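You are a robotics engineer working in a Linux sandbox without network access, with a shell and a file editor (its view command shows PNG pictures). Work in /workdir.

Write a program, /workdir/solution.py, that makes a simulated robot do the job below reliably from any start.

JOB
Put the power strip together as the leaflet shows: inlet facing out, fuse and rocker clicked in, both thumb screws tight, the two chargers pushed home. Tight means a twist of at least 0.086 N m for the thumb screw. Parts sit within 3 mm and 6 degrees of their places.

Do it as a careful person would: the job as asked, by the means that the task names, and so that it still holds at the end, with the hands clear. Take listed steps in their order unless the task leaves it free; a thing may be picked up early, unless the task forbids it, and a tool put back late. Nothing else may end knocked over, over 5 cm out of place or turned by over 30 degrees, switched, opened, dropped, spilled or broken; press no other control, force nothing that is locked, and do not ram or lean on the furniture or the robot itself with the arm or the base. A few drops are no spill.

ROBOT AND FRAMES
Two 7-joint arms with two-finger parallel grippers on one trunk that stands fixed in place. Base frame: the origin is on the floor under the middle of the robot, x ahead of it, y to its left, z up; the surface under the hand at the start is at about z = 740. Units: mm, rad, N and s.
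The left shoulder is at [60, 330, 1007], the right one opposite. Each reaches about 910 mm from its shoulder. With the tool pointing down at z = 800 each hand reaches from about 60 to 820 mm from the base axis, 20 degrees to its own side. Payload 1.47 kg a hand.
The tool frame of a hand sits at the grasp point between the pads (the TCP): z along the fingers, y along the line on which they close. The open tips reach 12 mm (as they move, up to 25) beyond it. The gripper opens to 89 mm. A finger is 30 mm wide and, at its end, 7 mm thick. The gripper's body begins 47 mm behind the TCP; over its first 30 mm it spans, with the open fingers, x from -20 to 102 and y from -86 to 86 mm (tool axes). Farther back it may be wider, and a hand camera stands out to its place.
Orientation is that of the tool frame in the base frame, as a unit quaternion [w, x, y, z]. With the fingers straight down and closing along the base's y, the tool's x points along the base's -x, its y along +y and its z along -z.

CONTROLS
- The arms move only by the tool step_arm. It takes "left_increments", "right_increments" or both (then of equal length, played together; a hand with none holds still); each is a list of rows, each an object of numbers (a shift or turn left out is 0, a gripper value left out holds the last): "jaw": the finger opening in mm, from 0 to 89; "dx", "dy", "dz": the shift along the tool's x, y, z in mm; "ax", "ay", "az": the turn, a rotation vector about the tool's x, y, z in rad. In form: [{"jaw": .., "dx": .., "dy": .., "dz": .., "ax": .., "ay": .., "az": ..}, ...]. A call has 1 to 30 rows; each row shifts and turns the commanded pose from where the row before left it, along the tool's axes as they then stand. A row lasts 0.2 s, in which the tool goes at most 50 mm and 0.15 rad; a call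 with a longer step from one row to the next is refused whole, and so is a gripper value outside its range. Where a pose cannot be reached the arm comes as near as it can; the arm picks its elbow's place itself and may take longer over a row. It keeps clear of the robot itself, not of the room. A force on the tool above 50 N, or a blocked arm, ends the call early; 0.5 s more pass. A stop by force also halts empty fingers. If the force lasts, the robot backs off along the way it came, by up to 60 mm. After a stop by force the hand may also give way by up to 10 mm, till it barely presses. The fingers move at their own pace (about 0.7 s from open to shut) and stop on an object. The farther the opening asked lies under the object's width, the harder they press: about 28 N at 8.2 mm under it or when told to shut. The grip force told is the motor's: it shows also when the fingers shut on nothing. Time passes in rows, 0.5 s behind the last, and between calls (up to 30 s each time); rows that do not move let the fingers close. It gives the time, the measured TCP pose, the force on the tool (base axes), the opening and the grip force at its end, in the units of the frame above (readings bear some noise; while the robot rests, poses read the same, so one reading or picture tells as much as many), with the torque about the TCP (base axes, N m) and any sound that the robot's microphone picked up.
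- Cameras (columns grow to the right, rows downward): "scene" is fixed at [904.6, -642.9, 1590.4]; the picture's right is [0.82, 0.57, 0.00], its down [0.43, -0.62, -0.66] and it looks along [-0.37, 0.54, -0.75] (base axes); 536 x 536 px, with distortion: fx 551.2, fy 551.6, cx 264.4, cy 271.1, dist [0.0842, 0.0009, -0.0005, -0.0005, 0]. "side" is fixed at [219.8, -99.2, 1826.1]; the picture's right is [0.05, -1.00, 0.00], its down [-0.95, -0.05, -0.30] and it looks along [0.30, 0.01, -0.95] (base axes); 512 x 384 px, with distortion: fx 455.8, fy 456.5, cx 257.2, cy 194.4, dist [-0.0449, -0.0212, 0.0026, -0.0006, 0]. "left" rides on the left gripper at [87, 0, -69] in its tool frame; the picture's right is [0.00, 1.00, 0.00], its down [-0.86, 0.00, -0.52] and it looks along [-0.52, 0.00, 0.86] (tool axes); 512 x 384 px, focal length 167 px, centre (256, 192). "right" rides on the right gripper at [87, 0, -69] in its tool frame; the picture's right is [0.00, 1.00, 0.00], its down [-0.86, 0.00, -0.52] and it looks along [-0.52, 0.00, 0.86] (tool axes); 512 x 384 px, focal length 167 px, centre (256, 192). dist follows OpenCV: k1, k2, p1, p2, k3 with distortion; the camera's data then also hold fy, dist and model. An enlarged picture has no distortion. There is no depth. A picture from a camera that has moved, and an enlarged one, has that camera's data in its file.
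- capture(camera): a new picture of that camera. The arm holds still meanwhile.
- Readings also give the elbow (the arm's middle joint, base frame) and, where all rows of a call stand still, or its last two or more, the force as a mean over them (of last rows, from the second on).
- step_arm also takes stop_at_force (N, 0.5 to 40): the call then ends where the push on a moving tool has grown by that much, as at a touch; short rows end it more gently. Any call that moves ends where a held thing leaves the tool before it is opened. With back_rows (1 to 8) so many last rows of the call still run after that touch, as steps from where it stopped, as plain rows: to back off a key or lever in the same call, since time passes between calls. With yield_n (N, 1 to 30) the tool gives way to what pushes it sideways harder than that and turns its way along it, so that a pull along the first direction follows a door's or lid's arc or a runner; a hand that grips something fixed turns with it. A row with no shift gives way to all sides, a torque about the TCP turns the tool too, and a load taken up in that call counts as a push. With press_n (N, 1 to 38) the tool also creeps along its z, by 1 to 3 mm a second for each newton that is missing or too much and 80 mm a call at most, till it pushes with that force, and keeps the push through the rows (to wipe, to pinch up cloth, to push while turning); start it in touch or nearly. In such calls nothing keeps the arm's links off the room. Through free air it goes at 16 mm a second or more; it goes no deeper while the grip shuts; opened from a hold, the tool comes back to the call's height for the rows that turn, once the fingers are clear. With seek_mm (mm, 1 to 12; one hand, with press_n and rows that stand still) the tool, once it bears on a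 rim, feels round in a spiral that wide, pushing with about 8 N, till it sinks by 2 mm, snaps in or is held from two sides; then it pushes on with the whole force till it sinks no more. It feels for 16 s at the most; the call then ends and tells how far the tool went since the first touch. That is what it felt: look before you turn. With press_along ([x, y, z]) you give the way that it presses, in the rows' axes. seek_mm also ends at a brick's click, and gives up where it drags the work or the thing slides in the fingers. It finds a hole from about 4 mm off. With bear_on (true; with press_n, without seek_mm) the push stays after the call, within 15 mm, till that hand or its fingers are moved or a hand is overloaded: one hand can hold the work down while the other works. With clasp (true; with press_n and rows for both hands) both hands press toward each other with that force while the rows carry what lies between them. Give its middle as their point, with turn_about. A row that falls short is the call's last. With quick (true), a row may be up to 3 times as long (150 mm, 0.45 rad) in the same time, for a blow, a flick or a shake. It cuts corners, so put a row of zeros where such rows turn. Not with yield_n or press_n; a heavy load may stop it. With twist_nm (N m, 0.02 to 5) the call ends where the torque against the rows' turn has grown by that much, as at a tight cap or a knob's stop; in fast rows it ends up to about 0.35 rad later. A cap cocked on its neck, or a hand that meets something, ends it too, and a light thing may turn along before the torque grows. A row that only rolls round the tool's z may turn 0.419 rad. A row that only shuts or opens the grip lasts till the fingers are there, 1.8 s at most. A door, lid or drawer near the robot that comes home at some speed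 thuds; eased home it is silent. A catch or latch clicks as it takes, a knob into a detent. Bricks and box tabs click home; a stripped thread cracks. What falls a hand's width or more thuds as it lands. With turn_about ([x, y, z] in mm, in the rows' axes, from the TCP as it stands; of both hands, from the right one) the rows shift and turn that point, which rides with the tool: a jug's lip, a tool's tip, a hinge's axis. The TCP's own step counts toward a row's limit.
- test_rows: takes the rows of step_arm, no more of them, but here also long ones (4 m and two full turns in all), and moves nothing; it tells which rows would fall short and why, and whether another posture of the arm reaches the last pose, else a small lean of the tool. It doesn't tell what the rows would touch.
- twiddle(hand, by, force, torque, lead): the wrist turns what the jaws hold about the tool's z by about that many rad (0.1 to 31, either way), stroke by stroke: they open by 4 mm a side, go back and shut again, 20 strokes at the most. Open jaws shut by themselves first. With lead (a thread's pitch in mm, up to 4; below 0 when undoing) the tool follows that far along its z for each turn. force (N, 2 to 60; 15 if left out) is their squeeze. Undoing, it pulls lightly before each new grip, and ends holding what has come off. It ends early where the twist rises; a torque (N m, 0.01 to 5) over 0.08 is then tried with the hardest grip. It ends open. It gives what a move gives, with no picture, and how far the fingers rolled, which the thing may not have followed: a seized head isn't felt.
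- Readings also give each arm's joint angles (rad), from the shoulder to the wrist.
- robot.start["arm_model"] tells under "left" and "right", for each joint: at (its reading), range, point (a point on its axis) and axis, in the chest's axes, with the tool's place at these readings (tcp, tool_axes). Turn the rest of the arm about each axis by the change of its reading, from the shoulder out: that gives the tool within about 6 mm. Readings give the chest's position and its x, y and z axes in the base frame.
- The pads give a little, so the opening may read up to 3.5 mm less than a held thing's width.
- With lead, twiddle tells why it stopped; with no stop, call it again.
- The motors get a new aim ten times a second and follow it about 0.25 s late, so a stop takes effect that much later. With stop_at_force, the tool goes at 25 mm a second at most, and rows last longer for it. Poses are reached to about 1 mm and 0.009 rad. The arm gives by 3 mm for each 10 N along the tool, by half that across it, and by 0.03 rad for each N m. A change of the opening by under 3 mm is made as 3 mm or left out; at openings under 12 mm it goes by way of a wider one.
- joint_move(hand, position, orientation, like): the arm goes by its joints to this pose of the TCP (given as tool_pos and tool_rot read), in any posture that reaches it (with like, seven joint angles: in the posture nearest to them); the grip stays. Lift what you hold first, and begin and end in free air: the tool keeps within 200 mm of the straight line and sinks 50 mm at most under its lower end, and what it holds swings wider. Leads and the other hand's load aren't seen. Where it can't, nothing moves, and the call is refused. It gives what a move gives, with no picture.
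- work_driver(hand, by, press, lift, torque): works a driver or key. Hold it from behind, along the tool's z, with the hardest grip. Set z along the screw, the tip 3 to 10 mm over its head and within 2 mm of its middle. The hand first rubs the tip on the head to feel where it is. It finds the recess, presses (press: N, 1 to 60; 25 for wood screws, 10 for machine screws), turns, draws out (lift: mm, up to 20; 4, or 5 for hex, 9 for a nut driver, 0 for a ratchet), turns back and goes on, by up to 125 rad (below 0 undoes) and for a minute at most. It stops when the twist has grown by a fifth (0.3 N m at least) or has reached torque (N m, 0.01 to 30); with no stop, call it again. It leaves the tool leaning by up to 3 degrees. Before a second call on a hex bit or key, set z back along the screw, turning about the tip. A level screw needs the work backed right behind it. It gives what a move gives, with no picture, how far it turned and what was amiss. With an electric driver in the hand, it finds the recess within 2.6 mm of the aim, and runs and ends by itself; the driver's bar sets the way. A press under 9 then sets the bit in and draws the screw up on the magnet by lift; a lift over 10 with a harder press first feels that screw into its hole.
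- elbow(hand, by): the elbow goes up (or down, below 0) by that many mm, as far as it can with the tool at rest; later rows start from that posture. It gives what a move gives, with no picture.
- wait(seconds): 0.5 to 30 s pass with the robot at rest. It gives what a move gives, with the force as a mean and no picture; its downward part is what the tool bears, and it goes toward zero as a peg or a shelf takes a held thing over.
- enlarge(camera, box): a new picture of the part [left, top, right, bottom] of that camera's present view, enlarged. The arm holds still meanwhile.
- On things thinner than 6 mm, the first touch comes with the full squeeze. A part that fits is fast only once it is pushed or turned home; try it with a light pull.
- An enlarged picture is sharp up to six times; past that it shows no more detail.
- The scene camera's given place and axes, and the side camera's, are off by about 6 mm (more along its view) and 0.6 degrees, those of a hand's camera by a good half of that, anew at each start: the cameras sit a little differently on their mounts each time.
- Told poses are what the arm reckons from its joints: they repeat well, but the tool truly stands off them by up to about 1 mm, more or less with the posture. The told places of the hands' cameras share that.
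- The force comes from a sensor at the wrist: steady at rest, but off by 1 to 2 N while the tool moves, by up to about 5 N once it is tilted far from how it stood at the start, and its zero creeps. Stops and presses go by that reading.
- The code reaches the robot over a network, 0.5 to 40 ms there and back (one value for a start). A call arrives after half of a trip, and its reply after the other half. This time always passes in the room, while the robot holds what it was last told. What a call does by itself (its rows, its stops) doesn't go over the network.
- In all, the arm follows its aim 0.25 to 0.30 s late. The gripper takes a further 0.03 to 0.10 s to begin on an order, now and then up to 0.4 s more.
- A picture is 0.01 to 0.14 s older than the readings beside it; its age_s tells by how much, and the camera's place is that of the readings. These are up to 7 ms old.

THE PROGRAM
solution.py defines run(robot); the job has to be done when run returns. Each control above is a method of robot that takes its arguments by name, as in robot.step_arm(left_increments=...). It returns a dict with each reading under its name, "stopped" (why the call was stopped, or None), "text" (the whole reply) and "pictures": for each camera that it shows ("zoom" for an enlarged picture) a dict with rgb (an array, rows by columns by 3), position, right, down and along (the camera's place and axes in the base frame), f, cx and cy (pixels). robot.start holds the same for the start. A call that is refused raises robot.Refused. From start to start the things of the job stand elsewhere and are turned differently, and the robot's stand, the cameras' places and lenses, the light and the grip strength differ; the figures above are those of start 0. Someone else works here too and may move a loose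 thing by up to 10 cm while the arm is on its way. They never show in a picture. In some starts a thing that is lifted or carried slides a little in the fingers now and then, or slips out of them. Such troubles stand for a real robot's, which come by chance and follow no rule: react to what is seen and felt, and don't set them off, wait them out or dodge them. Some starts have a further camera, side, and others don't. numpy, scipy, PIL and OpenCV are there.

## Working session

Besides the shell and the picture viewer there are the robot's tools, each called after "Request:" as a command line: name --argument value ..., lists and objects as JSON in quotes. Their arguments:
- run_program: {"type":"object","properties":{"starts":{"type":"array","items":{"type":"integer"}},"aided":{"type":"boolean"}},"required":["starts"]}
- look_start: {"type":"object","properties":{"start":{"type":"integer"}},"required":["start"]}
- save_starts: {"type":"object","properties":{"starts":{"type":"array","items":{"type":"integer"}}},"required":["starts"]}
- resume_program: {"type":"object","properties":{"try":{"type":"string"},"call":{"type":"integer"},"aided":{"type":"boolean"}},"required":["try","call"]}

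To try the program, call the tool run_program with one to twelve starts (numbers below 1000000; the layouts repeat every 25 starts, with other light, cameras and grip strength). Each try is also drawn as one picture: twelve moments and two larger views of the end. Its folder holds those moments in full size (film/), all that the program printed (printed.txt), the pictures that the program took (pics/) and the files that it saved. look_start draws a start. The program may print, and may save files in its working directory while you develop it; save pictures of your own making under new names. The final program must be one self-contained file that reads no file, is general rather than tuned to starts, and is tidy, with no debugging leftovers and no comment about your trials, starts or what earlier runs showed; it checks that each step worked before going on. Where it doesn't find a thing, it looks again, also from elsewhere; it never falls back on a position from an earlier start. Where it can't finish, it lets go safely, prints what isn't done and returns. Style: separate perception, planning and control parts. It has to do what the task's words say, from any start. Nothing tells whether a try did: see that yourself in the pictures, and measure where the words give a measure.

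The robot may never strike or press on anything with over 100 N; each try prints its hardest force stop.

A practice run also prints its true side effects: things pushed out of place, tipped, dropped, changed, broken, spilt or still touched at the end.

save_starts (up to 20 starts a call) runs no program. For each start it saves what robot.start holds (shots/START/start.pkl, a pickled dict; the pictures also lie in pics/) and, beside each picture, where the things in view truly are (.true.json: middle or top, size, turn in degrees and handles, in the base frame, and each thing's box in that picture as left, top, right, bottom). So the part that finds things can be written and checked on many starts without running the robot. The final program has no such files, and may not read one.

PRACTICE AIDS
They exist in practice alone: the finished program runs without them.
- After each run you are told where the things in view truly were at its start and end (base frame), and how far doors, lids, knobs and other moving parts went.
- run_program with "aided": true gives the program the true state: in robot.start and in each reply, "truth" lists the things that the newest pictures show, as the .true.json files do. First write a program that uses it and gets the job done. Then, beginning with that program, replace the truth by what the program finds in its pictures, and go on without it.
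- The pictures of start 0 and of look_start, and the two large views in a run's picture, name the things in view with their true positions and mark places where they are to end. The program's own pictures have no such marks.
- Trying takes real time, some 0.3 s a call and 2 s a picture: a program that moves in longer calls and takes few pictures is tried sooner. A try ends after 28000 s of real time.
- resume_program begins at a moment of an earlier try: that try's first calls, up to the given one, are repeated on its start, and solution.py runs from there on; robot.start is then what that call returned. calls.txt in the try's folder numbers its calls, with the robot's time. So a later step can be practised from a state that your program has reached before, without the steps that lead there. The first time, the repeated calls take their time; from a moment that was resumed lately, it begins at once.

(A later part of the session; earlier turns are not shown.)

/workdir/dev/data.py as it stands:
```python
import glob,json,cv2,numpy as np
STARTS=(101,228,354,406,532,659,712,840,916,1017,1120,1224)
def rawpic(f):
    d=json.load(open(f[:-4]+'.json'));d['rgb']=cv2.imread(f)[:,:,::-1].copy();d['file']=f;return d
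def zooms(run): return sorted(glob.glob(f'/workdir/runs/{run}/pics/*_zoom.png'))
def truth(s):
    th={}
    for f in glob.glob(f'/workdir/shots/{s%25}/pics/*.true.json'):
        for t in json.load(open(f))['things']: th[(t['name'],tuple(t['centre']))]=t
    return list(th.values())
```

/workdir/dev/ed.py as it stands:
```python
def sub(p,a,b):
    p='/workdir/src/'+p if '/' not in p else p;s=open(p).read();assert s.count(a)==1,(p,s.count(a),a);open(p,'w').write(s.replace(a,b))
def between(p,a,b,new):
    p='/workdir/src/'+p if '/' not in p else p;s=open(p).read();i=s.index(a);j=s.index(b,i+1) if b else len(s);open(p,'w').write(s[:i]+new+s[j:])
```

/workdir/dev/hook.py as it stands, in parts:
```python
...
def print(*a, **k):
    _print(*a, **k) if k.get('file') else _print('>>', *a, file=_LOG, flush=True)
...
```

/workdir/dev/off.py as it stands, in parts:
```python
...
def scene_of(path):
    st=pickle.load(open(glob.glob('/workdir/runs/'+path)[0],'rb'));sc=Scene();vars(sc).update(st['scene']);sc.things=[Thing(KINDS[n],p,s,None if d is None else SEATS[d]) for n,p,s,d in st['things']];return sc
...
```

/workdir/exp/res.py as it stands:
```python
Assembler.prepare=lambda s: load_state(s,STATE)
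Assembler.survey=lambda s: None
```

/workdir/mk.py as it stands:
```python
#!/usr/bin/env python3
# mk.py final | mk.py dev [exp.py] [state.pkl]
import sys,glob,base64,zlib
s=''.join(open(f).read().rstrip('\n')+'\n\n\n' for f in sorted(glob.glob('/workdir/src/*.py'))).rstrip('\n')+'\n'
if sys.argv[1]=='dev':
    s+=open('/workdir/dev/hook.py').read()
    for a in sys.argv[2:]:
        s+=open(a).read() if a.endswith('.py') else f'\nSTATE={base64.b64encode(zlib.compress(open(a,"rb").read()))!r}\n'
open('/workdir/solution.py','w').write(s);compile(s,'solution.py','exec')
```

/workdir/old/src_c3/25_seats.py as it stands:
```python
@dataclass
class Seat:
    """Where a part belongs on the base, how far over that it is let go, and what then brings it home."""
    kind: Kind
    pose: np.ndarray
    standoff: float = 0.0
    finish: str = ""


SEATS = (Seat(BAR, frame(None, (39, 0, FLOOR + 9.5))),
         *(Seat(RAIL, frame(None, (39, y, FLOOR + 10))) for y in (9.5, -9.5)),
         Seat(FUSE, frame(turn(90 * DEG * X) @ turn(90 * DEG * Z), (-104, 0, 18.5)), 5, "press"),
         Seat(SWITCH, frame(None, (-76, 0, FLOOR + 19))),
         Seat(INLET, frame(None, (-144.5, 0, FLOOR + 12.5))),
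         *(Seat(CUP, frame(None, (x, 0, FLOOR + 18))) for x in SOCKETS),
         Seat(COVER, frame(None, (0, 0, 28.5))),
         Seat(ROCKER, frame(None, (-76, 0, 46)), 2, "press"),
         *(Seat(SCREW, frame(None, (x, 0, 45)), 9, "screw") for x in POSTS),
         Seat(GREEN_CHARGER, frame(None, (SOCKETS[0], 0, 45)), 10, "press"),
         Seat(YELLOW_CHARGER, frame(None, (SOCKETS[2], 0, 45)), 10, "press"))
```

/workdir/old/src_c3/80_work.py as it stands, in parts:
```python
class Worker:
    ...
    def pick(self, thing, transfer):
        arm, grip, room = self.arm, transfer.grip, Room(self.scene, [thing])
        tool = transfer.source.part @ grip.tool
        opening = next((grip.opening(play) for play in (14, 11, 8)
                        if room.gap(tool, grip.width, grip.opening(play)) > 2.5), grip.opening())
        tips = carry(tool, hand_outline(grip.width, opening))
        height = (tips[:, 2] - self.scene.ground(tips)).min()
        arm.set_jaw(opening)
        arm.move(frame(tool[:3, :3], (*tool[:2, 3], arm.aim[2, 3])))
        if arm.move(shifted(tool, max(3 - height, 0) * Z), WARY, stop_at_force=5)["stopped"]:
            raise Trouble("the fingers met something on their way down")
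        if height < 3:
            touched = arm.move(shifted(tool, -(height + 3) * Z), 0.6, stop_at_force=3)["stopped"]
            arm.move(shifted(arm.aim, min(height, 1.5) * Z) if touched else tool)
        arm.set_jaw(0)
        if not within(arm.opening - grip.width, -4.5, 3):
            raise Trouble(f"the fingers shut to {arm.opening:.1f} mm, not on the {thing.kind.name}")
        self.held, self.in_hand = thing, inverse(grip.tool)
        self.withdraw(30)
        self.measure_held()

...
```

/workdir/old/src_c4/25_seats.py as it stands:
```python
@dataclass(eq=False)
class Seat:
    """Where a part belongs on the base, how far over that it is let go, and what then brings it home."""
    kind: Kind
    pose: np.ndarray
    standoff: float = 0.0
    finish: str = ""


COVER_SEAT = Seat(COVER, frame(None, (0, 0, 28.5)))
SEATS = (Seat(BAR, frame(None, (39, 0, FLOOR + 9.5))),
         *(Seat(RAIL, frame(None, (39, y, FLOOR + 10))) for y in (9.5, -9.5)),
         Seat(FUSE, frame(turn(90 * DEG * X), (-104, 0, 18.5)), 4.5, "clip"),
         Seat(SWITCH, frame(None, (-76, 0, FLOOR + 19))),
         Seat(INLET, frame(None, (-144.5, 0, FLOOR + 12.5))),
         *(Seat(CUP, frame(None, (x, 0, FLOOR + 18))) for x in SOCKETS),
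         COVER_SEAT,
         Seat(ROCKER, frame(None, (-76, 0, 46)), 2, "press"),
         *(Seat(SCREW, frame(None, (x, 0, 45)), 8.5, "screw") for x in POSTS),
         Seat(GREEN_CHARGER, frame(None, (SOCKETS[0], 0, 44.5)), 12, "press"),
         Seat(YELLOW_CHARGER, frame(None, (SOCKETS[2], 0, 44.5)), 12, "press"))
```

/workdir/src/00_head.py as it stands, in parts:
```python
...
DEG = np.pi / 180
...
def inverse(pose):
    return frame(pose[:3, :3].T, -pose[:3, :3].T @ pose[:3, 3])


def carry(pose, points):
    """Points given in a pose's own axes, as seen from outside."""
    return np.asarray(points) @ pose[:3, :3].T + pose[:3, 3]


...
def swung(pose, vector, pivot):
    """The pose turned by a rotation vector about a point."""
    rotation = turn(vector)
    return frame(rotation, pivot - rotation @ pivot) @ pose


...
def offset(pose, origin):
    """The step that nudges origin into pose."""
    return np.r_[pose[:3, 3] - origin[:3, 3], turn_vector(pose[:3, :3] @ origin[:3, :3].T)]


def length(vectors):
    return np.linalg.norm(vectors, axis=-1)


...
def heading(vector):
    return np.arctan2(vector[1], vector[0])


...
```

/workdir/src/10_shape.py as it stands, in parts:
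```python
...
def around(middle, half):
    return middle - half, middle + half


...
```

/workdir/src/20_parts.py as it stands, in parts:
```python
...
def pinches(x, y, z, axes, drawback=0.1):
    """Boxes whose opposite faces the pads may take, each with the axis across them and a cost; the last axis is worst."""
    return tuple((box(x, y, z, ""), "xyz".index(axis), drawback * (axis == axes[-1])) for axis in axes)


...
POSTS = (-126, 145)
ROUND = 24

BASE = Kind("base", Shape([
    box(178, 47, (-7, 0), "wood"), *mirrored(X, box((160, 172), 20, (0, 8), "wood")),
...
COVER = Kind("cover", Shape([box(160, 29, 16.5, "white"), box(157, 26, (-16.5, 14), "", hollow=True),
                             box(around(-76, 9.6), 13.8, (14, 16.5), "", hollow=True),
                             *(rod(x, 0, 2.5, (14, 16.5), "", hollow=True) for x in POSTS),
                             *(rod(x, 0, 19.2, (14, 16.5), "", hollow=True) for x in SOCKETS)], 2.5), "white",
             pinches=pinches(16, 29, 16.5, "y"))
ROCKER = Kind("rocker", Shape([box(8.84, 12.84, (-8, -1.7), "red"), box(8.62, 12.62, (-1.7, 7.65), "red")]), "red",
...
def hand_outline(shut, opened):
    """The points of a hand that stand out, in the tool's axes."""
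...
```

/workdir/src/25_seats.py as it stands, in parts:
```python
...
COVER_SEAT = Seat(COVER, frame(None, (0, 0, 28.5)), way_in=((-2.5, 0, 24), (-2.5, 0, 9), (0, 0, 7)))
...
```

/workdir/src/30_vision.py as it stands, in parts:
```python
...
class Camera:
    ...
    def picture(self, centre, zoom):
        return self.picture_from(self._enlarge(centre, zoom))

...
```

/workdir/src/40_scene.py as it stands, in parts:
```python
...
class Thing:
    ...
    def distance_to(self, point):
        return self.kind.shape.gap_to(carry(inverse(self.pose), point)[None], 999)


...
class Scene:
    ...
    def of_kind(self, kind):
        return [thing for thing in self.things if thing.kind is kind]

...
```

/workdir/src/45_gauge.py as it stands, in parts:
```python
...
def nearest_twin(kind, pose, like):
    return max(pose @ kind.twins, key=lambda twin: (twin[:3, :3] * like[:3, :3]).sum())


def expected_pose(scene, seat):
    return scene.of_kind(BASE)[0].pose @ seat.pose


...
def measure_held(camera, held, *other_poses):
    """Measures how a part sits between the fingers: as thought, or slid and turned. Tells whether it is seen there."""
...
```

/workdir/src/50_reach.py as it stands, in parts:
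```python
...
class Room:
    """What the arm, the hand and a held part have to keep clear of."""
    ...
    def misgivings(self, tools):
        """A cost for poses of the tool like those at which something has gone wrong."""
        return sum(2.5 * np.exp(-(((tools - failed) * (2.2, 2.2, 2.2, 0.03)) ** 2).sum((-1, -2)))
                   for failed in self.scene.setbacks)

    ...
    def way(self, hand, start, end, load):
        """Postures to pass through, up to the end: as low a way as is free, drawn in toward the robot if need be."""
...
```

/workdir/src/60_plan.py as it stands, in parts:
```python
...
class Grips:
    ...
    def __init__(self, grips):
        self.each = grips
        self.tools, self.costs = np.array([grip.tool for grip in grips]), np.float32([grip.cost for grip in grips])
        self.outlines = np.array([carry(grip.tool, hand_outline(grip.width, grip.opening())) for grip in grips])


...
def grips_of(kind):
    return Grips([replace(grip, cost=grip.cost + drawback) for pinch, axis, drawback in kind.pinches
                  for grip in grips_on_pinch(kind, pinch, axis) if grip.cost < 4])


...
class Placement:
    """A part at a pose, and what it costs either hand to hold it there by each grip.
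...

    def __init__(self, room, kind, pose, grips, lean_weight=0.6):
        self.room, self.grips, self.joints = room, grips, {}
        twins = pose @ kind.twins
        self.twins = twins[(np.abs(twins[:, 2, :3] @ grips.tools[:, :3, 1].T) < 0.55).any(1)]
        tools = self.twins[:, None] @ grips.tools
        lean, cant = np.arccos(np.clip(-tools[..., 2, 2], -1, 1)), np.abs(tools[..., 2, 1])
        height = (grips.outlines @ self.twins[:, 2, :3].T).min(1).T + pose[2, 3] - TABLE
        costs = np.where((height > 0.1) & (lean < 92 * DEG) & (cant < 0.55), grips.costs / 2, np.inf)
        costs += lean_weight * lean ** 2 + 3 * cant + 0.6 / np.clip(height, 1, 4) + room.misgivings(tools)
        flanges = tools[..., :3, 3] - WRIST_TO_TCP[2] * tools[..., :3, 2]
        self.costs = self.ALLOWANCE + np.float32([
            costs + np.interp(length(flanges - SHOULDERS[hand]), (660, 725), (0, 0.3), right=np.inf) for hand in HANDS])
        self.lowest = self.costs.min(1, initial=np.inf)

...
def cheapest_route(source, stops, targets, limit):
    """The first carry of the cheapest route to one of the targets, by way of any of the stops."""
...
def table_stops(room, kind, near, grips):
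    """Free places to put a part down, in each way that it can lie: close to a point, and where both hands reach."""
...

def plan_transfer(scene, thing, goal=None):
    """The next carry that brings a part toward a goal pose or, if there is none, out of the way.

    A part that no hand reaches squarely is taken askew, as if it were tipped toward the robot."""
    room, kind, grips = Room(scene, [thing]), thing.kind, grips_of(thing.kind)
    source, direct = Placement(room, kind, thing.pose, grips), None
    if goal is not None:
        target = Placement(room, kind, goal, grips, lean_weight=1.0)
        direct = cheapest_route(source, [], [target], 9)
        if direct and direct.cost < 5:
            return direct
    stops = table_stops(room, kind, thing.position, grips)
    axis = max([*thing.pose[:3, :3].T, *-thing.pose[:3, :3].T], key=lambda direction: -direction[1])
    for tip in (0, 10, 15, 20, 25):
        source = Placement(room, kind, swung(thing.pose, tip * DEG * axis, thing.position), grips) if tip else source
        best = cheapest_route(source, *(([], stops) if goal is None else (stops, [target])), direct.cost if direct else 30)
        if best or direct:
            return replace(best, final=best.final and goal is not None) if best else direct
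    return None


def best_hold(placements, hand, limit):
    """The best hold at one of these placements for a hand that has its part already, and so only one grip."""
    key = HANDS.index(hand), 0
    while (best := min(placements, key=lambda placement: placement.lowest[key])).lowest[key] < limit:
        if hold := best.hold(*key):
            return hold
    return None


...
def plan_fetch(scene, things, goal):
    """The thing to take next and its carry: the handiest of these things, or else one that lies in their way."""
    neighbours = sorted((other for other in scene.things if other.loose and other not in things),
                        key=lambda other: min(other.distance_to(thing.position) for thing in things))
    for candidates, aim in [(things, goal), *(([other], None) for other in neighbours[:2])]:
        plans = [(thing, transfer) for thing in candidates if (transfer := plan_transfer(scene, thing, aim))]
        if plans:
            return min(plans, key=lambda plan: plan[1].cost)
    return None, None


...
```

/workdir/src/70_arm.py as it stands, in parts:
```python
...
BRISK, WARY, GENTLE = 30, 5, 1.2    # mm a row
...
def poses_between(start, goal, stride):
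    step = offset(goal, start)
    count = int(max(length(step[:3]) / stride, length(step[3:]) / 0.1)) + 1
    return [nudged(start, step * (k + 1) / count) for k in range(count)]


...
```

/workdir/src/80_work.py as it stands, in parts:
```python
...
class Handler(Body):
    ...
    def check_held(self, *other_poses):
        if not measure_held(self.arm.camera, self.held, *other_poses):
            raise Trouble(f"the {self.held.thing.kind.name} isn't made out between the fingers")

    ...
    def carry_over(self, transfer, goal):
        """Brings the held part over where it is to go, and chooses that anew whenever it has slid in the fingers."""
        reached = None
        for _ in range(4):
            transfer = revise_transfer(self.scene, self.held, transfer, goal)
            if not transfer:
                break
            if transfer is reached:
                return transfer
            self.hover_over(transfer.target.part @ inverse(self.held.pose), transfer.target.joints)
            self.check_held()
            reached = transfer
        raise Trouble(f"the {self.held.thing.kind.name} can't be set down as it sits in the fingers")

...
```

```bash
cd /workdir && cat dev/hook.py; cat dev/off.py; cat dev/sm.sh; cat src/25_seats.py
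```

```text
# ---------------------------------------------------------------- dev hooks (never in the final file)
import pickle, time, base64, zlib, traceback, sys
np.set_printoptions(precision=2, suppress=True, linewidth=200)
_LOG = open('log.txt', 'w'); _N = dict(call=0, pic=0, fit=0); _FITS = []
def log(*a): print(*a, file=_LOG, flush=True)
_print = print
def print(*a, **k):
    _print(*a, **k) if k.get('file') else _print('>>', *a, file=_LOG, flush=True)
_TR = {}
def _truth(r):
    T = r.get('truth') or []
    for t in (T.get('things', []) if isinstance(T, dict) else T):
        try:
            v = np.array([*(t.get('centre') or t.get('top')), t.get('yaw') or 0, t.get('tilt') or 0], float); old = _TR.setdefault(t['name'], [])
            if all(np.abs(v - o)[:3].max() > 0.9 or np.abs(v - o)[3:].max() > 4 for o in old):
                old.append(v)
                if 0 in _N or 'FIRST' in globals(): log('  TRUE', t['name'], v)
        except Exception as e:
            if 'err' not in _TR: _TR['err'] = 1; log('truth?', e, t)
class Spy:
    def __init__(s, r): s.r = r; s.start = r.start; s.Refused = r.Refused; s.last = r.start
    def __getattr__(s, name):
        f = getattr(s.r, name)
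        def g(**k):
            try: r = f(**k)
            except s.Refused as e: log('  REFUSED', name, e); raise
            _N['call'] += 1
            if name == 'enlarge':
                _N['pic'] += 1; r['pictures']['zoom']['n'] = _N['call']; _truth(r); return r
            h = k.get('hand') or ('left' if 'left_increments' in k else 'right'); s.last = r
            rows = k.get(h + '_increments', []); opt = {a: (np.round(b, 2).tolist()) for a, b in k.items() if 'increments' not in a and a not in ('hand', 'position', 'orientation', 'like')}
            extra = [l for l in r['text'].split('\n') if l and not l.startswith(('left_', 'right_', 'time_s', 'chest')) and 'joints allow' not in l and 'stops so far' not in l]
            extra = [l.split('; the commanded')[0].replace('the force on the tool changed by as much as was asked', 'force') for l in extra]
            log(f"  #{_N['call']} t{r['time_s']:.1f} {name[:4]} {h[0]} n{len(rows)} j{rows[0].get('jaw','') if rows else ''}", opt or '', np.array(r[h + '_tool_pos']), 'F', np.array(r[h + '_contact_force']), 'w', r[h + '_grip_width'], r[h + '_finger_force'],
                ('dq %.2f' % np.abs(np.array(k['like']) - r[h + '_joint angles']).max()) if 'like' in k else '', *extra)
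            return r
        return g
_pf = Camera.picture_from
def _picture_from(s, raw):
    p = _pf(s, raw); p.n = raw.get('n'); p.hand = s.arm.hand; return p
Camera.picture_from = _picture_from
KINDS = {k.name: k for k in [*COUNTS, LEAFLET]}; _SH = {id(k.shape): k.name for k in KINDS.values()}
def _overlay(p, shape, T, lab):
    im = p.rgb[:, :, ::-1].copy(); P, uv, n, _ = p.outline(shape, T, 900)
    for u, nn in zip(uv, n): cv2.circle(im, tuple(np.round(u * 8).astype(int)), 7, (0, 255, 0) if p.edge_support(u[None], nn[None], 1.6) > .5 else (0, 0, 255), -1, cv2.LINE_AA, 3)
    cv2.putText(im, lab, (3, 16), 0, .55, (0, 255, 255), 1, cv2.LINE_AA); return im
def _note(who, p, shape, start, e, more=''):
    d = offset(e.pose, start); name = _SH.get(id(shape), '?')
    if 'held' in who: d = np.kron(np.eye(2), p.tool[:3, :3]).T @ d
    log(f'  fit#{p.n} {who} {name} e{e.edges:.2f} c{e.colour:.2f} seen{e.seen:.2f} d', d[:3], d[3:] / DEG, 'at', e.pose[:3, 3], more)
    cv2.imwrite(f'f{p.n:04d}_{who}.jpg', _overlay(p, shape, e.pose, f'{p.n} {who} {e.edges:.2f} {e.colour:.2f}'), [1, 92])
    _FITS.append(dict(n=p.n, who=who, kind=name, start=start, pose=e.pose, tool=p.tool, cam=p.pose, balance=p.balance, hand=p.hand, edges=e.edges, colour=e.colour, opening=_W.arm.opening,
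                      obstacles=[(_SH.get(id(a), 'hand'), b, c) for a, b, c in p.obstacles]))
_bf = best_fit; _pl = plainest
def best_fit(p, shape, poses, *a, **k):
    e = _bf(p, shape, poses, *a, **k); who = sys._getframe(1).f_code.co_name; e.src = (p, shape, poses[0])
    if who == 'locate_seat': _note('locate', p, shape, poses[0], e)
    return e
def plainest(m, *es):
    e = _pl(m, *es); who = sys._getframe(1).f_code.co_name
    if who != 'refit': _note(who.replace('measure_', '').replace('fit_in_seat', 'inspect'), *es[0].src, e, '/'.join(f'{a.edges:.2f}' for a in es))
    return e
_rf = Scene.refit
def _refit(s, p, kind, pose):
    e = _rf(s, p, kind, pose); who = sys._getframe(2).f_code.co_name
    if who != '_id2': _note('rescan' if who == 'scan' else 'follow', p, kind.shape, pose, e)
    return e
Scene.refit = _refit
_pt = plan_transfer
def plan_transfer(room, thing, *a, **k):
    t = time.time(); p = _pt(room, thing, *a, **k); ln = lambda T: round(np.arccos(np.clip(-T[2, 2], -1, 1)) / DEG)
    log(f' plan {thing.kind.name}', thing.position, f'{time.time()-t:.1f}s', p and (p.hand, 'w', float(p.grip.width), 'lean', ln(p.source.part @ p.grip.tool), ln(p.target.part @ p.grip.tool), 'cost', round(float(p.cost), 2), p.final, inverse(p.grip.tool)[:3, 3]))
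    return p
def save_state(w, tag):
    st = dict(things=[(t.kind.name, t.pose, t.score, t.seat and SEATS.index(t.seat)) for t in w.scene.things], scene={k: v for k, v in vars(w.scene).items() if k not in ('things', 'last_places')}, tag=tag, hand=w.arm.hand, call=_N['call'],
              arms={h: (a.aim, {k: v for k, v in vars(a.camera).items() if k not in ('robot', 'arm')}) for h, a in w.arms.items()})
    pickle.dump(st, open(f'state_{tag}.pkl', 'wb')); log(f'== state {tag} call {_N["call"]} cpu {time.process_time():.0f}')
def load_state(w, blob):
    st = pickle.loads(zlib.decompress(base64.b64decode(blob))); vars(w.scene).update(st['scene']); w.arm = w.arms[st['hand']]; _N['call'] = st['call']
    w.scene.things = [Thing(KINDS[n], p, s, None if d is None else SEATS[d]) for n, p, s, d in st['things']]
    global FIRST; FIRST = st.get('tag')
    for h, (aim, cam) in st['arms'].items(): w.arms[h].aim = aim; vars(w.arms[h].camera).update(cam)
_wi = Assembler.__init__
def _init(s, r):
    global _W
    _W = s; _wi(s, r)
Assembler.__init__ = _init
_do = Assembler.fill
def _do2(s, seat):
    i = [a is seat for a in SEATS].index(True); k = _N[i] = _N.get(i, -1) + 1; save_state(s, f'{i}' + 'abcdefghijklmnopqrstuvwxyz'[k % 26] * (k > 0)); log('STEP', i, seat.kind.name)
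    if i == 0 and not k:
        for h, a in s.arms.items(): log('mount', h, offset(a.camera.in_tool, CAMERA_IN_TOOL) / [1, 1, 1, DEG, DEG, DEG], np.sqrt(np.diag(a.camera.doubt)) / [1, 1, 1, DEG, DEG, DEG])
        log('table', s.scene.table_low, s.scene.table_high, [(t.kind.name[:6], *t.position.round().astype(int).tolist(), round(float(t.score), 2)) for t in s.scene.things])
    return _do(s, seat)
Assembler.fill = _do2
_ho = Handler.height_over
def _ho2(s, part):
    h = _ho(s, part)
    if sys._getframe(1).f_code.co_name == 'insert' and _N.get('h') != h: log('  high', round(h, 2))
    _N['h'] = h; return h
Handler.height_over = _ho2
_is = inspect_seat
def inspect_seat(*a):
    m = _is(*a); log('  misfit', m and np.array([m.along, m.across, m.high, m.angle / DEG])); return m
_id = Scene.identify
def _id2(s, cam, pic, kind, blob):
    e = _id(s, cam, pic, kind, blob); log(f'  ident#{_N["call"]} {kind.name} e{e.edges:.2f} c{e.colour:.2f} seen{e.seen:.2f} s{e.score:.2f}', e.pose[:3, 3].round(), e.pose[2, :3]); return e
Scene.identify = _id2
_fg = Scene.forget
def _fg2(s, t): log('  FORGET', t.kind.name, t.position.round(), sys._getframe(2).f_code.co_name); _fg(s, t)
Scene.forget = _fg2
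_pr = Arm.press
def _pr2(s, *a):
    _pr(s, *a); log('  pressed', round(s.force[2]), 'high', round((s.pose - sys._getframe(1).f_locals['tool'])[2, 3], 1))
Arm.press = _pr2
_run = run
def main(robot): _run(robot)
def run(robot):
    try: main(Spy(robot))
    except Exception: log(traceback.format_exc()); _print(traceback.format_exc()[-300:])
    pickle.dump(_FITS, open('fits.pkl', 'wb')); save_state(_W, 'end')
# offline helpers: loads src/*, fake robot over the survey mosaics
import glob,pickle,time,sys,os
for _f in sorted(glob.glob('/workdir/src/*.py')): exec(compile(open(_f).read(),_f,'exec'))
exec(open('/workdir/dev/data.py').read())
from types import SimpleNamespace as NS
np.set_printoptions(precision=2,suppress=True,linewidth=200);cv2.setNumThreads(1)
def mosaic(fs):
    r=[rawpic(f) for f in fs];d=dict(r[0]);im=np.zeros((1518,2024,3),'u1')
    for t in r:
        x,y=round(d['cx']-t['cx']),round(d['cy']-t['cy']);im[y:y+384,x:x+512]=t['rgb']
    d['rgb']=im;return d
def tool_of(raw): return frame(Rotation.from_matrix(np.array([raw["right"], raw["down"], raw["along"]]).T).as_matrix(),raw['position'])@inverse(CAMERA_IN_TOOL)
class Fake:
    def __init__(s,start):
        s.z=zooms(f'006_start{start}');s.cams={h:Camera(s,NS(hand=h,opening=88.8,pose=None)) for h in HANDS};s.n=0
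    def calibrate(s):
        out=[]
        for h,i,w in(('right',68,33),('left',103,102)):
            c=s.cams[h];raw=rawpic(s.z[w]);c.arm.pose=tool_of(raw);c.learn_colours(c.picture_from(raw))
            raw=rawpic(s.z[i]);c.arm.pose=tool_of(raw);out.append(c.learn_place(c.picture_from(raw)))
        return out
    def at(s,k):
        i=17*k+(k>3);s.m=mosaic(s.z[i:i+16]);c=s.cams['right' if k<4 else 'left'];c.arm.pose=tool_of(s.m);return c
    def enlarge(s,camera,box):
        s.n+=1;m=s.m;z=512/(box[2]-box[0]);d=dict(m,f=m['f']*z/6,cx=(256-box[0])*z,cy=(192-box[1])*z);k=6/z
        im=cv2.GaussianBlur(m['rgb'],(0,0),.35*k) if k>1.5 else m['rgb']
        d['rgb']=cv2.warpAffine(im,np.array([[k,0,m['cx']-.5-k*(d['cx']-.5)],[0,k,m['cy']-.5-k*(d['cy']-.5)]]),(512,384),flags=cv2.INTER_LINEAR|cv2.WARP_INVERSE_MAP,borderValue=(128,64,128))
        return {'pictures':{'zoom':d}}
def overlay(p,items,sc=1):
    im=cv2.resize(p.rgb[:,:,::-1],None,fx=sc,fy=sc,interpolation=cv2.INTER_CUBIC if sc>1 else cv2.INTER_AREA)
    for sh,T,*lab in items:
        P,uv,n,_=p.outline(sh,T,900)
        for u,nn in zip(uv,n): cv2.circle(im,tuple(np.round(((u+.5)*sc-.5)*8).astype(int)),6,(0,255,0) if p.edge_support(u[None],nn[None],1.6)>.5 else (0,0,255),-1,cv2.LINE_AA,3)
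        if lab and len(uv): cv2.putText(im,lab[0],tuple(np.int32(np.clip(uv.min(0)*sc,12,999))),0,.45,(0,255,255),1,cv2.LINE_AA)
    return im
def tile(ims,cols,name='/workdir/v/a.png'):
    ims=list(ims)
    while len(ims)%cols: ims.append(np.zeros_like(ims[0]))
    cv2.imwrite(name,np.vstack([np.hstack(ims[i:i+cols]) for i in range(0,len(ims),cols)]))
KIND_OF={'copper earth bar':BAR,'brass contact rail':RAIL,'mains inlet':INLET,'switch block':SWITCH,'socket cup':CUP,'strip cover':COVER,'cartridge fuse':FUSE,'red rocker':ROCKER,'thumb screw':SCREW,'green charger':GREEN_CHARGER,'yellow charger':YELLOW_CHARGER}
KINDS={k.name:k for k in [*COUNTS,LEAFLET]}
def fits_of(run):
    R=glob.glob(f'/workdir/runs/{run}*')[0];F=pickle.load(open(R+'/fits.pkl','rb'));js=[(f,json.load(open(f[:-4]+'.json'))) for f in sorted(glob.glob(R+'/pics/*_zoom.png'),key=lambda f:int(f.split('/')[-1][:-9]))]
    ns=[int(l.split()[0]) for l in open(R+'/calls.txt') if 'enlarge' in l][-len(js):];file=dict(zip(ns,[f for f,_ in js]))
    shift=ns[-1]-max(f['n'] for f in F) if not all(f['n'] in file for f in F) else 0
    for f in F: f['file']=file.get(f['n']+shift)
    return F
def pic_of(f):
    p=Picture(rawpic(f['file']),f['tool'],inverse(f['tool'])@f['cam'],f['balance']);o=round(f.get('opening',89))
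    p.obstacles=[(hand_shape(o,o,False) if n=='hand' else KINDS[n].shape,T,g) for n,T,g in f.get('obstacles',[('hand',f['tool']@FINGER_AXES,.6)])];return p
def scene_of(path):
    st=pickle.load(open(glob.glob('/workdir/runs/'+path)[0],'rb'));sc=Scene();vars(sc).update(st['scene']);sc.things=[Thing(KINDS[n],p,s,None if d is None else SEATS[d]) for n,p,s,d in st['things']];return sc
def plan_view(sc,name='/workdir/v/a.png',extra=()):
    im=np.full((760,1300,3),60,'u1');px=lambda P:np.int32(np.c_[620-P[:,1],960-P[:,0]])
    col=dict(wood=(90,150,190),white=(230,230,230),copper=(40,90,220),yellow=(0,210,230),blue=(255,90,0),black=(0,0,0),grey=(150,140,140),red=(0,0,255),green=(0,200,0))
    for t in sorted(sc.things,key=lambda t:t.loose):
        for u in px(t.points): cv2.circle(im,tuple(map(int,u)),1,col[t.kind.colour],-1)
    for P in extra:
        for u in px(P): cv2.circle(im,tuple(map(int,u)),1,(255,0,255),-1)
    a,b=px(np.array([sc.table_low,sc.table_high]));cv2.rectangle(im,tuple(map(int,a)),tuple(map(int,b)),(0,255,0),1)
    if name: cv2.imwrite(name,im)
    return im
#!/bin/bash
# short summary of the logs of a run number
for d in /workdir/runs/$1*; do echo "## $(basename $d) $(grep '== state end' $d/log.txt)"; grep -n "^>>\|Error" $d/log.txt | cut -c1-${2:-130}; done
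@dataclass(eq=False)
class Seat:
    """Where a part belongs, in the base's axes."""
    kind: Kind
    pose: np.ndarray
    standoff: float = 0.0       # how far over that it is let go
    finish: str = ""            # what then brings it home
    way_in: tuple = ()          # offsets that it passes on its way down, to keep clear of what stands close


COVER_SEAT = Seat(COVER, frame(None, (0, 0, 28.5)), way_in=((-2.5, 0, 24), (-2.5, 0, 9), (0, 0, 7)))
SEATS = (Seat(BAR, frame(None, (39, 0, FLOOR + 9.5))),
         *(Seat(RAIL, frame(None, (39, y, FLOOR + 10))) for y in (9.5, -9.5)),
         Seat(FUSE, frame(turn(90 * DEG * X), (-104, 0, 18.5)), 4.5, "clip"),
         Seat(SWITCH, frame(None, (-76, 0, FLOOR + 19))),
         Seat(INLET, frame(None, (-144.5, 0, FLOOR + 12.5))),
         *(Seat(CUP, frame(None, (x, 0, FLOOR + 18))) for x in SOCKETS),
         COVER_SEAT,
         Seat(ROCKER, frame(None, (-76, 0, 46)), 2, "press"),
         *(Seat(SCREW, frame(None, (x, 0, 45)), 5, "screw") for x in POSTS),
         Seat(GREEN_CHARGER, frame(None, (SOCKETS[0], 0, 44.5)), 12, "plug"),
         Seat(YELLOW_CHARGER, frame(None, (SOCKETS[2], 0, 44.5)), 12, "plug"))
```

```bash
cd /workdir && cp -r src old/src_c5 && cat dev/ed.py && python3 - <<'E'
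exec(open('/workdir/dev/ed.py').read())
sub('20_parts','''             pinches=pinches(16, 29, 16.5, "y"))''','''             pinches=pinches(16, 29, 16.5, "y") + pinches(around(-7, 5), 4, (14, 16.5), "x", MAKESHIFT))''')
sub('20_parts','''ROUND = 24
''','''ROUND = 24
MAKESHIFT = 10      # the drawback of a pinch that only serves to fetch a part nearer
''')
sub('60_plan','''    def __init__(self, room, kind, pose, grips, lean_weight=0.6):''','''    def __init__(self, room, kind, pose, grips, in_seat=False):''')
sub('60_plan','''        costs = np.where((height > 0.1) & (lean < 92 * DEG) & (cant < 0.55), grips.costs / 2, np.inf)
        costs += lean_weight * lean ** 2 + 3 * cant + 0.6 / np.clip(height, 1, 4) + room.misgivings(tools)
''','''        fit = (height > 0.1) & (lean < 92 * DEG) & (cant < 0.55) & (in_seat * grips.costs < MAKESHIFT)
        costs = np.where(fit, grips.costs / 2, np.inf) + room.misgivings(tools)
        costs += (1.0 if in_seat else 0.6) * lean ** 2 + 3 * cant + 0.6 / np.clip(height, 1, 4)
''')
between('60_plan','def plan_transfer(','def best_hold(','''def plan_transfer(scene, thing, goal=None):
    """The next carry that brings a part toward a goal pose or, if there is none, out of the way."""
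    room, kind, grips = Room(scene, [thing]), thing.kind, grips_of(thing.kind)
    source = Placement(room, kind, thing.pose, grips)
    if goal is None:
        aside = cheapest_route(source, [], table_stops(room, kind, thing.position, grips), 30)
        return aside and replace(aside, final=False)
    targets = [Placement(room, kind, goal, grips, in_seat=True)]
    direct = cheapest_route(source, [], targets, 9)
    if direct and direct.cost < 5:
        return direct
    stops = table_stops(room, kind, thing.position, grips)
    return cheapest_route(source, stops, targets, direct.cost if direct else 30) or direct


''')
sub('60_plan','''    neighbours = sorted((other for other in scene.things if other.loose and other not in things),
                        key=lambda other: min(other.distance_to(thing.position) for thing in things))
''','''    gaps = {other: min(other.distance_to(thing.position) for thing in things)
            for other in scene.things if other.loose and other not in things}
    neighbours = sorted((other for other in gaps if gaps[other] < 65), key=gaps.get)
''')
E
grep -n "def plan_transfer" -A22 src/60_plan.py | tail -8; cat > /tmp/t1.py <<'E'
exec(open('/workdir/dev/off.py').read())
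G=grips_of(COVER);B=[g for g in G.each if g.cost>10];print(len(G.each),len(B))
for g in B:
    o=carry(g.tool,hand_outline(g.width,g.width))
    if g.tool[1,2]>=0 and g.tool[0,1]>0: print(round(np.arccos(-g.tool[2,2])/DEG),g.tool[:3,3],round(g.cost,2),'dip',round(16.5-o[:,2].min(),1))
sc=scene_of('022_start1415/state_10.pkl');t=sc.of_kind(COVER)[0];goal=expected_pose(sc,COVER_SEAT)
for k in range(4):
    t0=time.time();p=plan_transfer(sc,t,goal);T=p.source.part@p.grip.tool
    print(p.hand,p.grip.width,p.cost,p.final,T[:3,2],T[:3,0],p.target.part[:3,3],heading(p.target.part[:3,0])/DEG,time.time()-t0,p.grip.tool[:3,3]);t.pose=p.target.part
    if p.final: break
E
OMP_NUM_THREADS=1 python3 /tmp/t1.py
```

```text
def sub(p,a,b):
    p='/workdir/src/'+p if '/' not in p else p;s=open(p).read();assert s.count(a)==1,(p,s.count(a),a);open(p,'w').write(s.replace(a,b))
def between(p,a,b,new):
    p='/workdir/src/'+p if '/' not in p else p;s=open(p).read();i=s.index(a);j=s.index(b,i+1) if b else len(s);open(p,'w').write(s[:i]+new+s[j:])
180-        best = cheapest_route(source, *(([], stops) if goal is None else (stops, [target])), direct.cost if direct else 30)
181-        if best or direct:
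182-            return replace(best, final=best.final and goal is not None) if best else direct
183-    return None
184-
185-
186-def best_hold(placements, hand, limit):
187-    """The best hold at one of these placements for a hand that has its part already, and so only one grip."""
1421 0
right 58.0 3.5344066619873047 True [ 0.4   0.27 -0.87] [ 0.14 -0.96 -0.23] [ 684.3  -129.41  775.82] -90.01412354660826 4.753649950027466 [-7.42  0.   27.7 ]Traceback (most recent call last):
  File "<stdin>", line 2, in <module>
  File "<string>", line 2, in sub
FileNotFoundError: [Errno 2] No such file or directory: '/workdir/src/20_parts'
```

```bash
cd /workdir && python3 - <<'E'
exec(open('/workdir/dev/ed.py').read())
sub('20_parts.py','''             pinches=pinches(16, 29, 16.5, "y"))''','''             pinches=pinches(16, 29, 16.5, "y") + pinches(around(-7, 5), 4, (14, 16.5), "x", MAKESHIFT))''')
sub('20_parts.py','''ROUND = 24
''','''ROUND = 24
MAKESHIFT = 10      # the drawback of a pinch that only serves to fetch a part nearer
''')
sub('60_plan.py','''    def __init__(self, room, kind, pose, grips, lean_weight=0.6):''','''    def __init__(self, room, kind, pose, grips, in_seat=False):''')
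sub('60_plan.py','''        costs = np.where((height > 0.1) & (lean < 92 * DEG) & (cant < 0.55), grips.costs / 2, np.inf)
        costs += lean_weight * lean ** 2 + 3 * cant + 0.6 / np.clip(height, 1, 4) + room.misgivings(tools)
''','''        fit = (height > 0.1) & (lean < 92 * DEG) & (cant < 0.55) & (in_seat * grips.costs < MAKESHIFT)
        costs = np.where(fit, grips.costs / 2, np.inf) + room.misgivings(tools)
        costs += (1.0 if in_seat else 0.6) * lean ** 2 + 3 * cant + 0.6 / np.clip(height, 1, 4)
''')
between('60_plan.py','def plan_transfer(','def best_hold(','''def plan_transfer(scene, thing, goal=None):
    """The next carry that brings a part toward a goal pose or, if there is none, out of the way."""
    room, kind, grips = Room(scene, [thing]), thing.kind, grips_of(thing.kind)
    source = Placement(room, kind, thing.pose, grips)
    if goal is None:
        aside = cheapest_route(source, [], table_stops(room, kind, thing.position, grips), 30)
        return aside and replace(aside, final=False)
    targets = [Placement(room, kind, goal, grips, in_seat=True)]
    direct = cheapest_route(source, [], targets, 9)
    if direct and direct.cost < 5:
        return direct
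    stops = table_stops(room, kind, thing.position, grips)
    return cheapest_route(source, stops, targets, direct.cost if direct else 30) or direct


''')
sub('60_plan.py','''    neighbours = sorted((other for other in scene.things if other.loose and other not in things),
                        key=lambda other: min(other.distance_to(thing.position) for thing in things))
''','''    gaps = {other: min(other.distance_to(thing.position) for thing in things)
            for other in scene.things if other.loose and other not in things}
    neighbours = sorted((other for other in gaps if gaps[other] < 65), key=gaps.get)
''')
E
OMP_NUM_THREADS=1 python3 /tmp/t1.py
```

```text
1449 28
150 [-7.   -1.62 -9.55] 13.16 dip 218.3
30 [-7.   -1.62 40.05] 13.17 dip 4.2
45 [-7.  -8.4 39.2] 13.67 dip 4.5
45 [-7.   -6.98 37.79] 12.65 dip 5.9
45 [-7.   -4.86 39.91] 13.95 dip 3.8
60 [ -7.   -11.41  38.  ] 13.99 dip 3.5
60 [-7.   -9.68 37.  ] 13.26 dip 4.5
right 10.0 16.47145164012909 False [ 0.71  0.02 -0.71] [0.71 0.02 0.71] [ 691.98 -446.21  756.5 ] 150.0 2.271064043045044 [-7.    6.98 37.79]
right 58.0 0.9954632520675659 True [-0.  0. -1.] [ 0.87 -0.5  -0.  ] [ 684.3  -129.41  775.82] -90.01412354660826 0.06391310691833496 [-0.    0.   11.21]
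```

```bash
cd /workdir && cat src/45_gauge.py; grep -n "nearest_twin\|other_poses\|askew" src/*.py
```

```text
@dataclass
class Misfit:
    """How far a part is off its seat: along the strip, across it, upward at its higher end, and by what angle."""
    seat: Seat
    along: float
    across: float
    high: float
    angle: float

    def entered(self):
        return (np.hypot(self.along, self.across) < 2.8 and self.high < self.seat.standoff + 2.8
                and self.angle < 12 * DEG)

    def home(self):
        return np.hypot(self.along, self.across) < 2.6 and self.high < 2.3 and self.angle < 5 * DEG


def nearest_twin(kind, pose, like):
    return max(pose @ kind.twins, key=lambda twin: (twin[:3, :3] * like[:3, :3]).sum())


def expected_pose(scene, seat):
    return scene.of_kind(BASE)[0].pose @ seat.pose


def misfit_of(scene, thing, seat):
    home = expected_pose(scene, seat)
    twin = nearest_twin(thing.kind, home, thing.pose)
    shift, angles = np.split(offset(thing.pose, twin), 2)
    along, across, high = shift @ turn(heading(home[:3, 0]) * Z)
    return Misfit(seat, along, across, high + abs(thing.pose[2, 0] - twin[2, 0]) * thing.kind.shape.high[0],
                  length(np.cross(angles, home[:3, 2]) if thing.kind.symmetry == ROUND else angles))


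def locate_seat(scene, camera, seat, held=None, margin=60):
    """Measures where a seat is, by the base around it or, once that is on, by the cover, which hides its own seat."""
    base = scene.of_kind(BASE)[0]
    if seat is COVER_SEAT:
        return base.pose @ seat.pose
    guide = next((thing for thing in scene.things if thing.seat is COVER_SEAT), base)
    on_base = np.eye(4) if guide is base else COVER_SEAT.pose
    picture = scene.close_up(camera, carry(base.pose @ seat.pose, seat.kind.shape.corners), margin,
                             [guide, held and held.thing])
    if held:
        picture.obstacles.append((held.thing.kind.shape, picture.tool @ held.pose, 1.0))
    level = resting(BASE, turn(heading(base.pose[:3, 0]) * Z), base.position, TABLE) @ on_base
    estimate = best_fit(picture, guide.kind.shape, [level], 3, covariance_of((1.5, 1.5, 0.4), (0.1, 0.1, 0.25)))
    if estimate.edges > 0.4:
        base.pose = estimate.pose @ inverse(on_base)
        for thing in scene.things:
            thing.pose = base.pose @ thing.seat.pose if thing.seated else thing.pose
    return base.pose @ seat.pose


def fit_in_seat(picture, seat, home, last_pose):
    """Fits a part as home in its seat, as standing straight but higher, and as lying anyhow there."""
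    shape, raised = seat.kind.shape, [shifted(home, up * Z) for up in np.arange(0, seat.standoff + 8, 2)]
    return plainest(0.06, best_fit(picture, shape, [home], 1, covariance_of((0.7, 0.7, 0.1), (0.1, 0.1, 2))),
                    best_fit(picture, shape, raised, 0.3, covariance_of((0.3, 0.3, 1), (0.1, 0.1, 2))),
                    best_fit(picture, shape, [*raised, last_pose], 1.5, covariance_of(0.7, 2.5), keep=4))


def inspect_seat(scene, camera, thing, seat):
    """Measures how a part lies in its seat. Gives None if it isn't made out there."""
    if not camera.faces(thing.position):
        return None
    home = locate_seat(scene, camera, seat, margin=18 if seat.finish == "clip" else 60)
    picture = scene.close_up(camera, carry(home, seat.kind.shape.corners), 14, [thing])
    estimate = fit_in_seat(picture, seat, nearest_twin(seat.kind, home, thing.pose), thing.pose)
    if not estimate.plausible or estimate.seen < 0.25:
        return None
    thing.pose, thing.score = estimate.pose, estimate.score
    return misfit_of(scene, thing, seat)


def measure_held(camera, held, *other_poses):
    """Measures how a part sits between the fingers: as thought, or slid and turned. Tells whether it is seen there."""
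    shape = held.thing.kind.shape
    picture = camera.picture_of(carry(camera.arm.pose @ held.pose, shape.corners), 8)
    axes, tips = picture.tool[:3, :3], carry(picture.tool, 18 * Z)
    both = np.kron(np.eye(2), axes)
    poses = [swung(picture.tool @ pose, angle * DEG * axes[:, 1], tips)
             for pose in (held.pose, *other_poses) for angle in (0, 2, -2, 5, -5, 10, -10, 16, -16, 24, -24)]
    firm, slid = (both @ covariance_of(*doubts) @ both.T
                  for doubts in (((0.6, 0.5, 0.2), (0.5, 0.15, 0.7)), ((1, 0.5, 1), (1, 2, 0.7))))
    estimate = plainest(0.06, best_fit(picture, shape, poses[:1], 1.5, firm, axes.T[:2]),
                        best_fit(picture, shape, poses, 8, slid, axes.T[::2]))
    seen = estimate.plausible or estimate.score > 0.25
    if seen:
        held.pose = inverse(picture.tool) @ estimate.pose
    return seen
src/45_gauge.py:18:def nearest_twin(kind, pose, like):
src/45_gauge.py:28:    twin = nearest_twin(thing.kind, home, thing.pose)
src/45_gauge.py:69:    estimate = fit_in_seat(picture, seat, nearest_twin(seat.kind, home, thing.pose), thing.pose)
src/45_gauge.py:76:def measure_held(camera, held, *other_poses):
src/45_gauge.py:83:             for pose in (held.pose, *other_poses) for angle in (0, 2, -2, 5, -5, 10, -10, 16, -16, 24, -24)]
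src/80_work.py:122:    def check_held(self, *other_poses):
src/80_work.py:123:        if not measure_held(self.arm.camera, self.held, *other_poses):
src/80_work.py:162:        askew = length(offset(transfer.source.part, nearest_twin(thing.kind, thing.pose, transfer.source.part))[3:])
src/80_work.py:163:        opening = next((grip.opening(play) for play in (14 + 30 * askew, 11, 8)
src/80_work.py:175:        if not within(arm.opening - grip.width, max(-4.5, -0.6 * grip.width), 3 + 30 * askew):
src/80_work.py:179:        as_it_lay = inverse(tool) @ nearest_twin(thing.kind, thing.pose, transfer.source.part)
src/80_work.py:182:        self.check_held(*(poses_between(self.held.pose, as_it_lay, WARY) if askew > 0.01 else ()))
```

```bash
cd /workdir && python3 - <<'E'
exec(open('/workdir/dev/ed.py').read())
sub('45_gauge.py','def measure_held(camera, held, *other_poses):','def measure_held(camera, held):')
sub('45_gauge.py','''    poses = [swung(picture.tool @ pose, angle * DEG * axes[:, 1], tips)
             for pose in (held.pose, *other_poses) for angle in (0, 2, -2, 5, -5, 10, -10, 16, -16, 24, -24)]
''','''    poses = [swung(picture.tool @ held.pose, angle * DEG * axes[:, 1], tips)
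             for angle in (0, 2, -2, 5, -5, 10, -10, 16, -16, 24, -24)]
''')
sub('80_work.py','''    def check_held(self, *other_poses):
        if not measure_held(self.arm.camera, self.held, *other_poses):''','''    def check_held(self):
        if not measure_held(self.arm.camera, self.held):''')
sub('80_work.py','''        askew = length(offset(transfer.source.part, nearest_twin(thing.kind, thing.pose, transfer.source.part))[3:])
''','')
sub('80_work.py','(14 + 30 * askew, 11, 8)','(14, 11, 8)')
sub('80_work.py','3 + 30 * askew):','3):')
sub('80_work.py','''        as_it_lay = inverse(tool) @ nearest_twin(thing.kind, thing.pose, transfer.source.part)
''','')
sub('80_work.py','self.check_held(*(poses_between(self.held.pose, as_it_lay, WARY) if askew > 0.01 else ()))','self.check_held()')
E
./mk.py dev exp/res.py runs/022_start1415/state_10.pkl
```

```text
(no output)
```

Request:
resume_program --try "022_start1415" --call 467 --aided true

```text
start 1415: the program ran to its end; ended at 2522 s after 1595 calls; force stops 0; side effects: none; picture: runs/023_start1415/film.png
truly, at the start (base frame, mm): copper earth bar middle [675.0, 190.0, 757.0], turned -90.0 degrees; brass contact rail middle [719.0, 190.0, 758.0], turned -90.0 degrees; brass contact rail middle [759.0, 160.0, 758.0], turned -103.0 degrees; mains inlet middle [639.0, 355.0, 752.0], turned -67.0 degrees; switch block middle [591.0, -46.0, 759.0], turned 39.0 degrees; socket cup middle [835.0, -402.0, 758.0], turned -99.0 degrees; socket cup middle [571.0, -432.0, 758.0], turned 125.0 degrees; socket cup middle [671.0, -373.0, 758.0], turned -180.0 degrees; socket cup middle [592.0, -318.0, 758.0], turned -83.0 degrees; strip cover middle [841.0, -21.0, 756.0], turned 92.0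 degrees; cartridge fuse middle [546.0, -95.0, 743.0], turned -80.0 degrees; red rocker middle [527.0, -180.0, 748.0], turned 156.0 degrees; thumb screw middle [657.0, 181.0, 757.0], turned 83.0 degrees; thumb screw middle [754.0, -44.0, 749.0], turned 21.0 degrees; green charger middle [627.0, 64.0, 763.0], turned -160.0 degrees; yellow charger middle [521.0, 171.0, 758.0], turned -106.0 degrees
truly, at the end (base frame, mm): copper earth bar middle [682.0, -168.0, 763.0], turned -90.0 degrees; brass contact rail middle [677.0, -167.0, 765.0], turned -90.0 degrees; brass contact rail middle [693.0, -167.0, 764.0], turned -90.0 degrees; mains inlet middle [684.0, 16.0, 765.0], turned -90.0 degrees; switch block middle [684.0, -54.0, 772.0], turned -90.0 degrees; socket cup middle [685.0, -237.0, 771.0], turned 90.0 degrees; socket cup middle [685.0, -145.0, 771.0], turned -90.0 degrees; socket cup middle [685.0, -99.0, 771.0], turned -90.0 degrees; socket cup middle [685.0, -191.0, 771.0], turned 90.0 degrees; strip cover middle [611.0, -131.0, 761.0], turned -90.0 degrees; cartridge fuse middle [685.0, -25.0, 766.0], turned -90.0 degrees; red rocker middle [684.0, -54.0, 793.0], turned 89.0 degrees; thumb screw middle [657.0, 181.0, 757.0], turned 83.0 degrees; thumb screw middle [648.0, -9.0, 769.0], turned 45.0 degrees; green charger middle [561.0, -61.0, 766.0], turned -179.0 degrees; yellow charger middle [521.0, 171.0, 758.0], turned -106.0 degrees
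```

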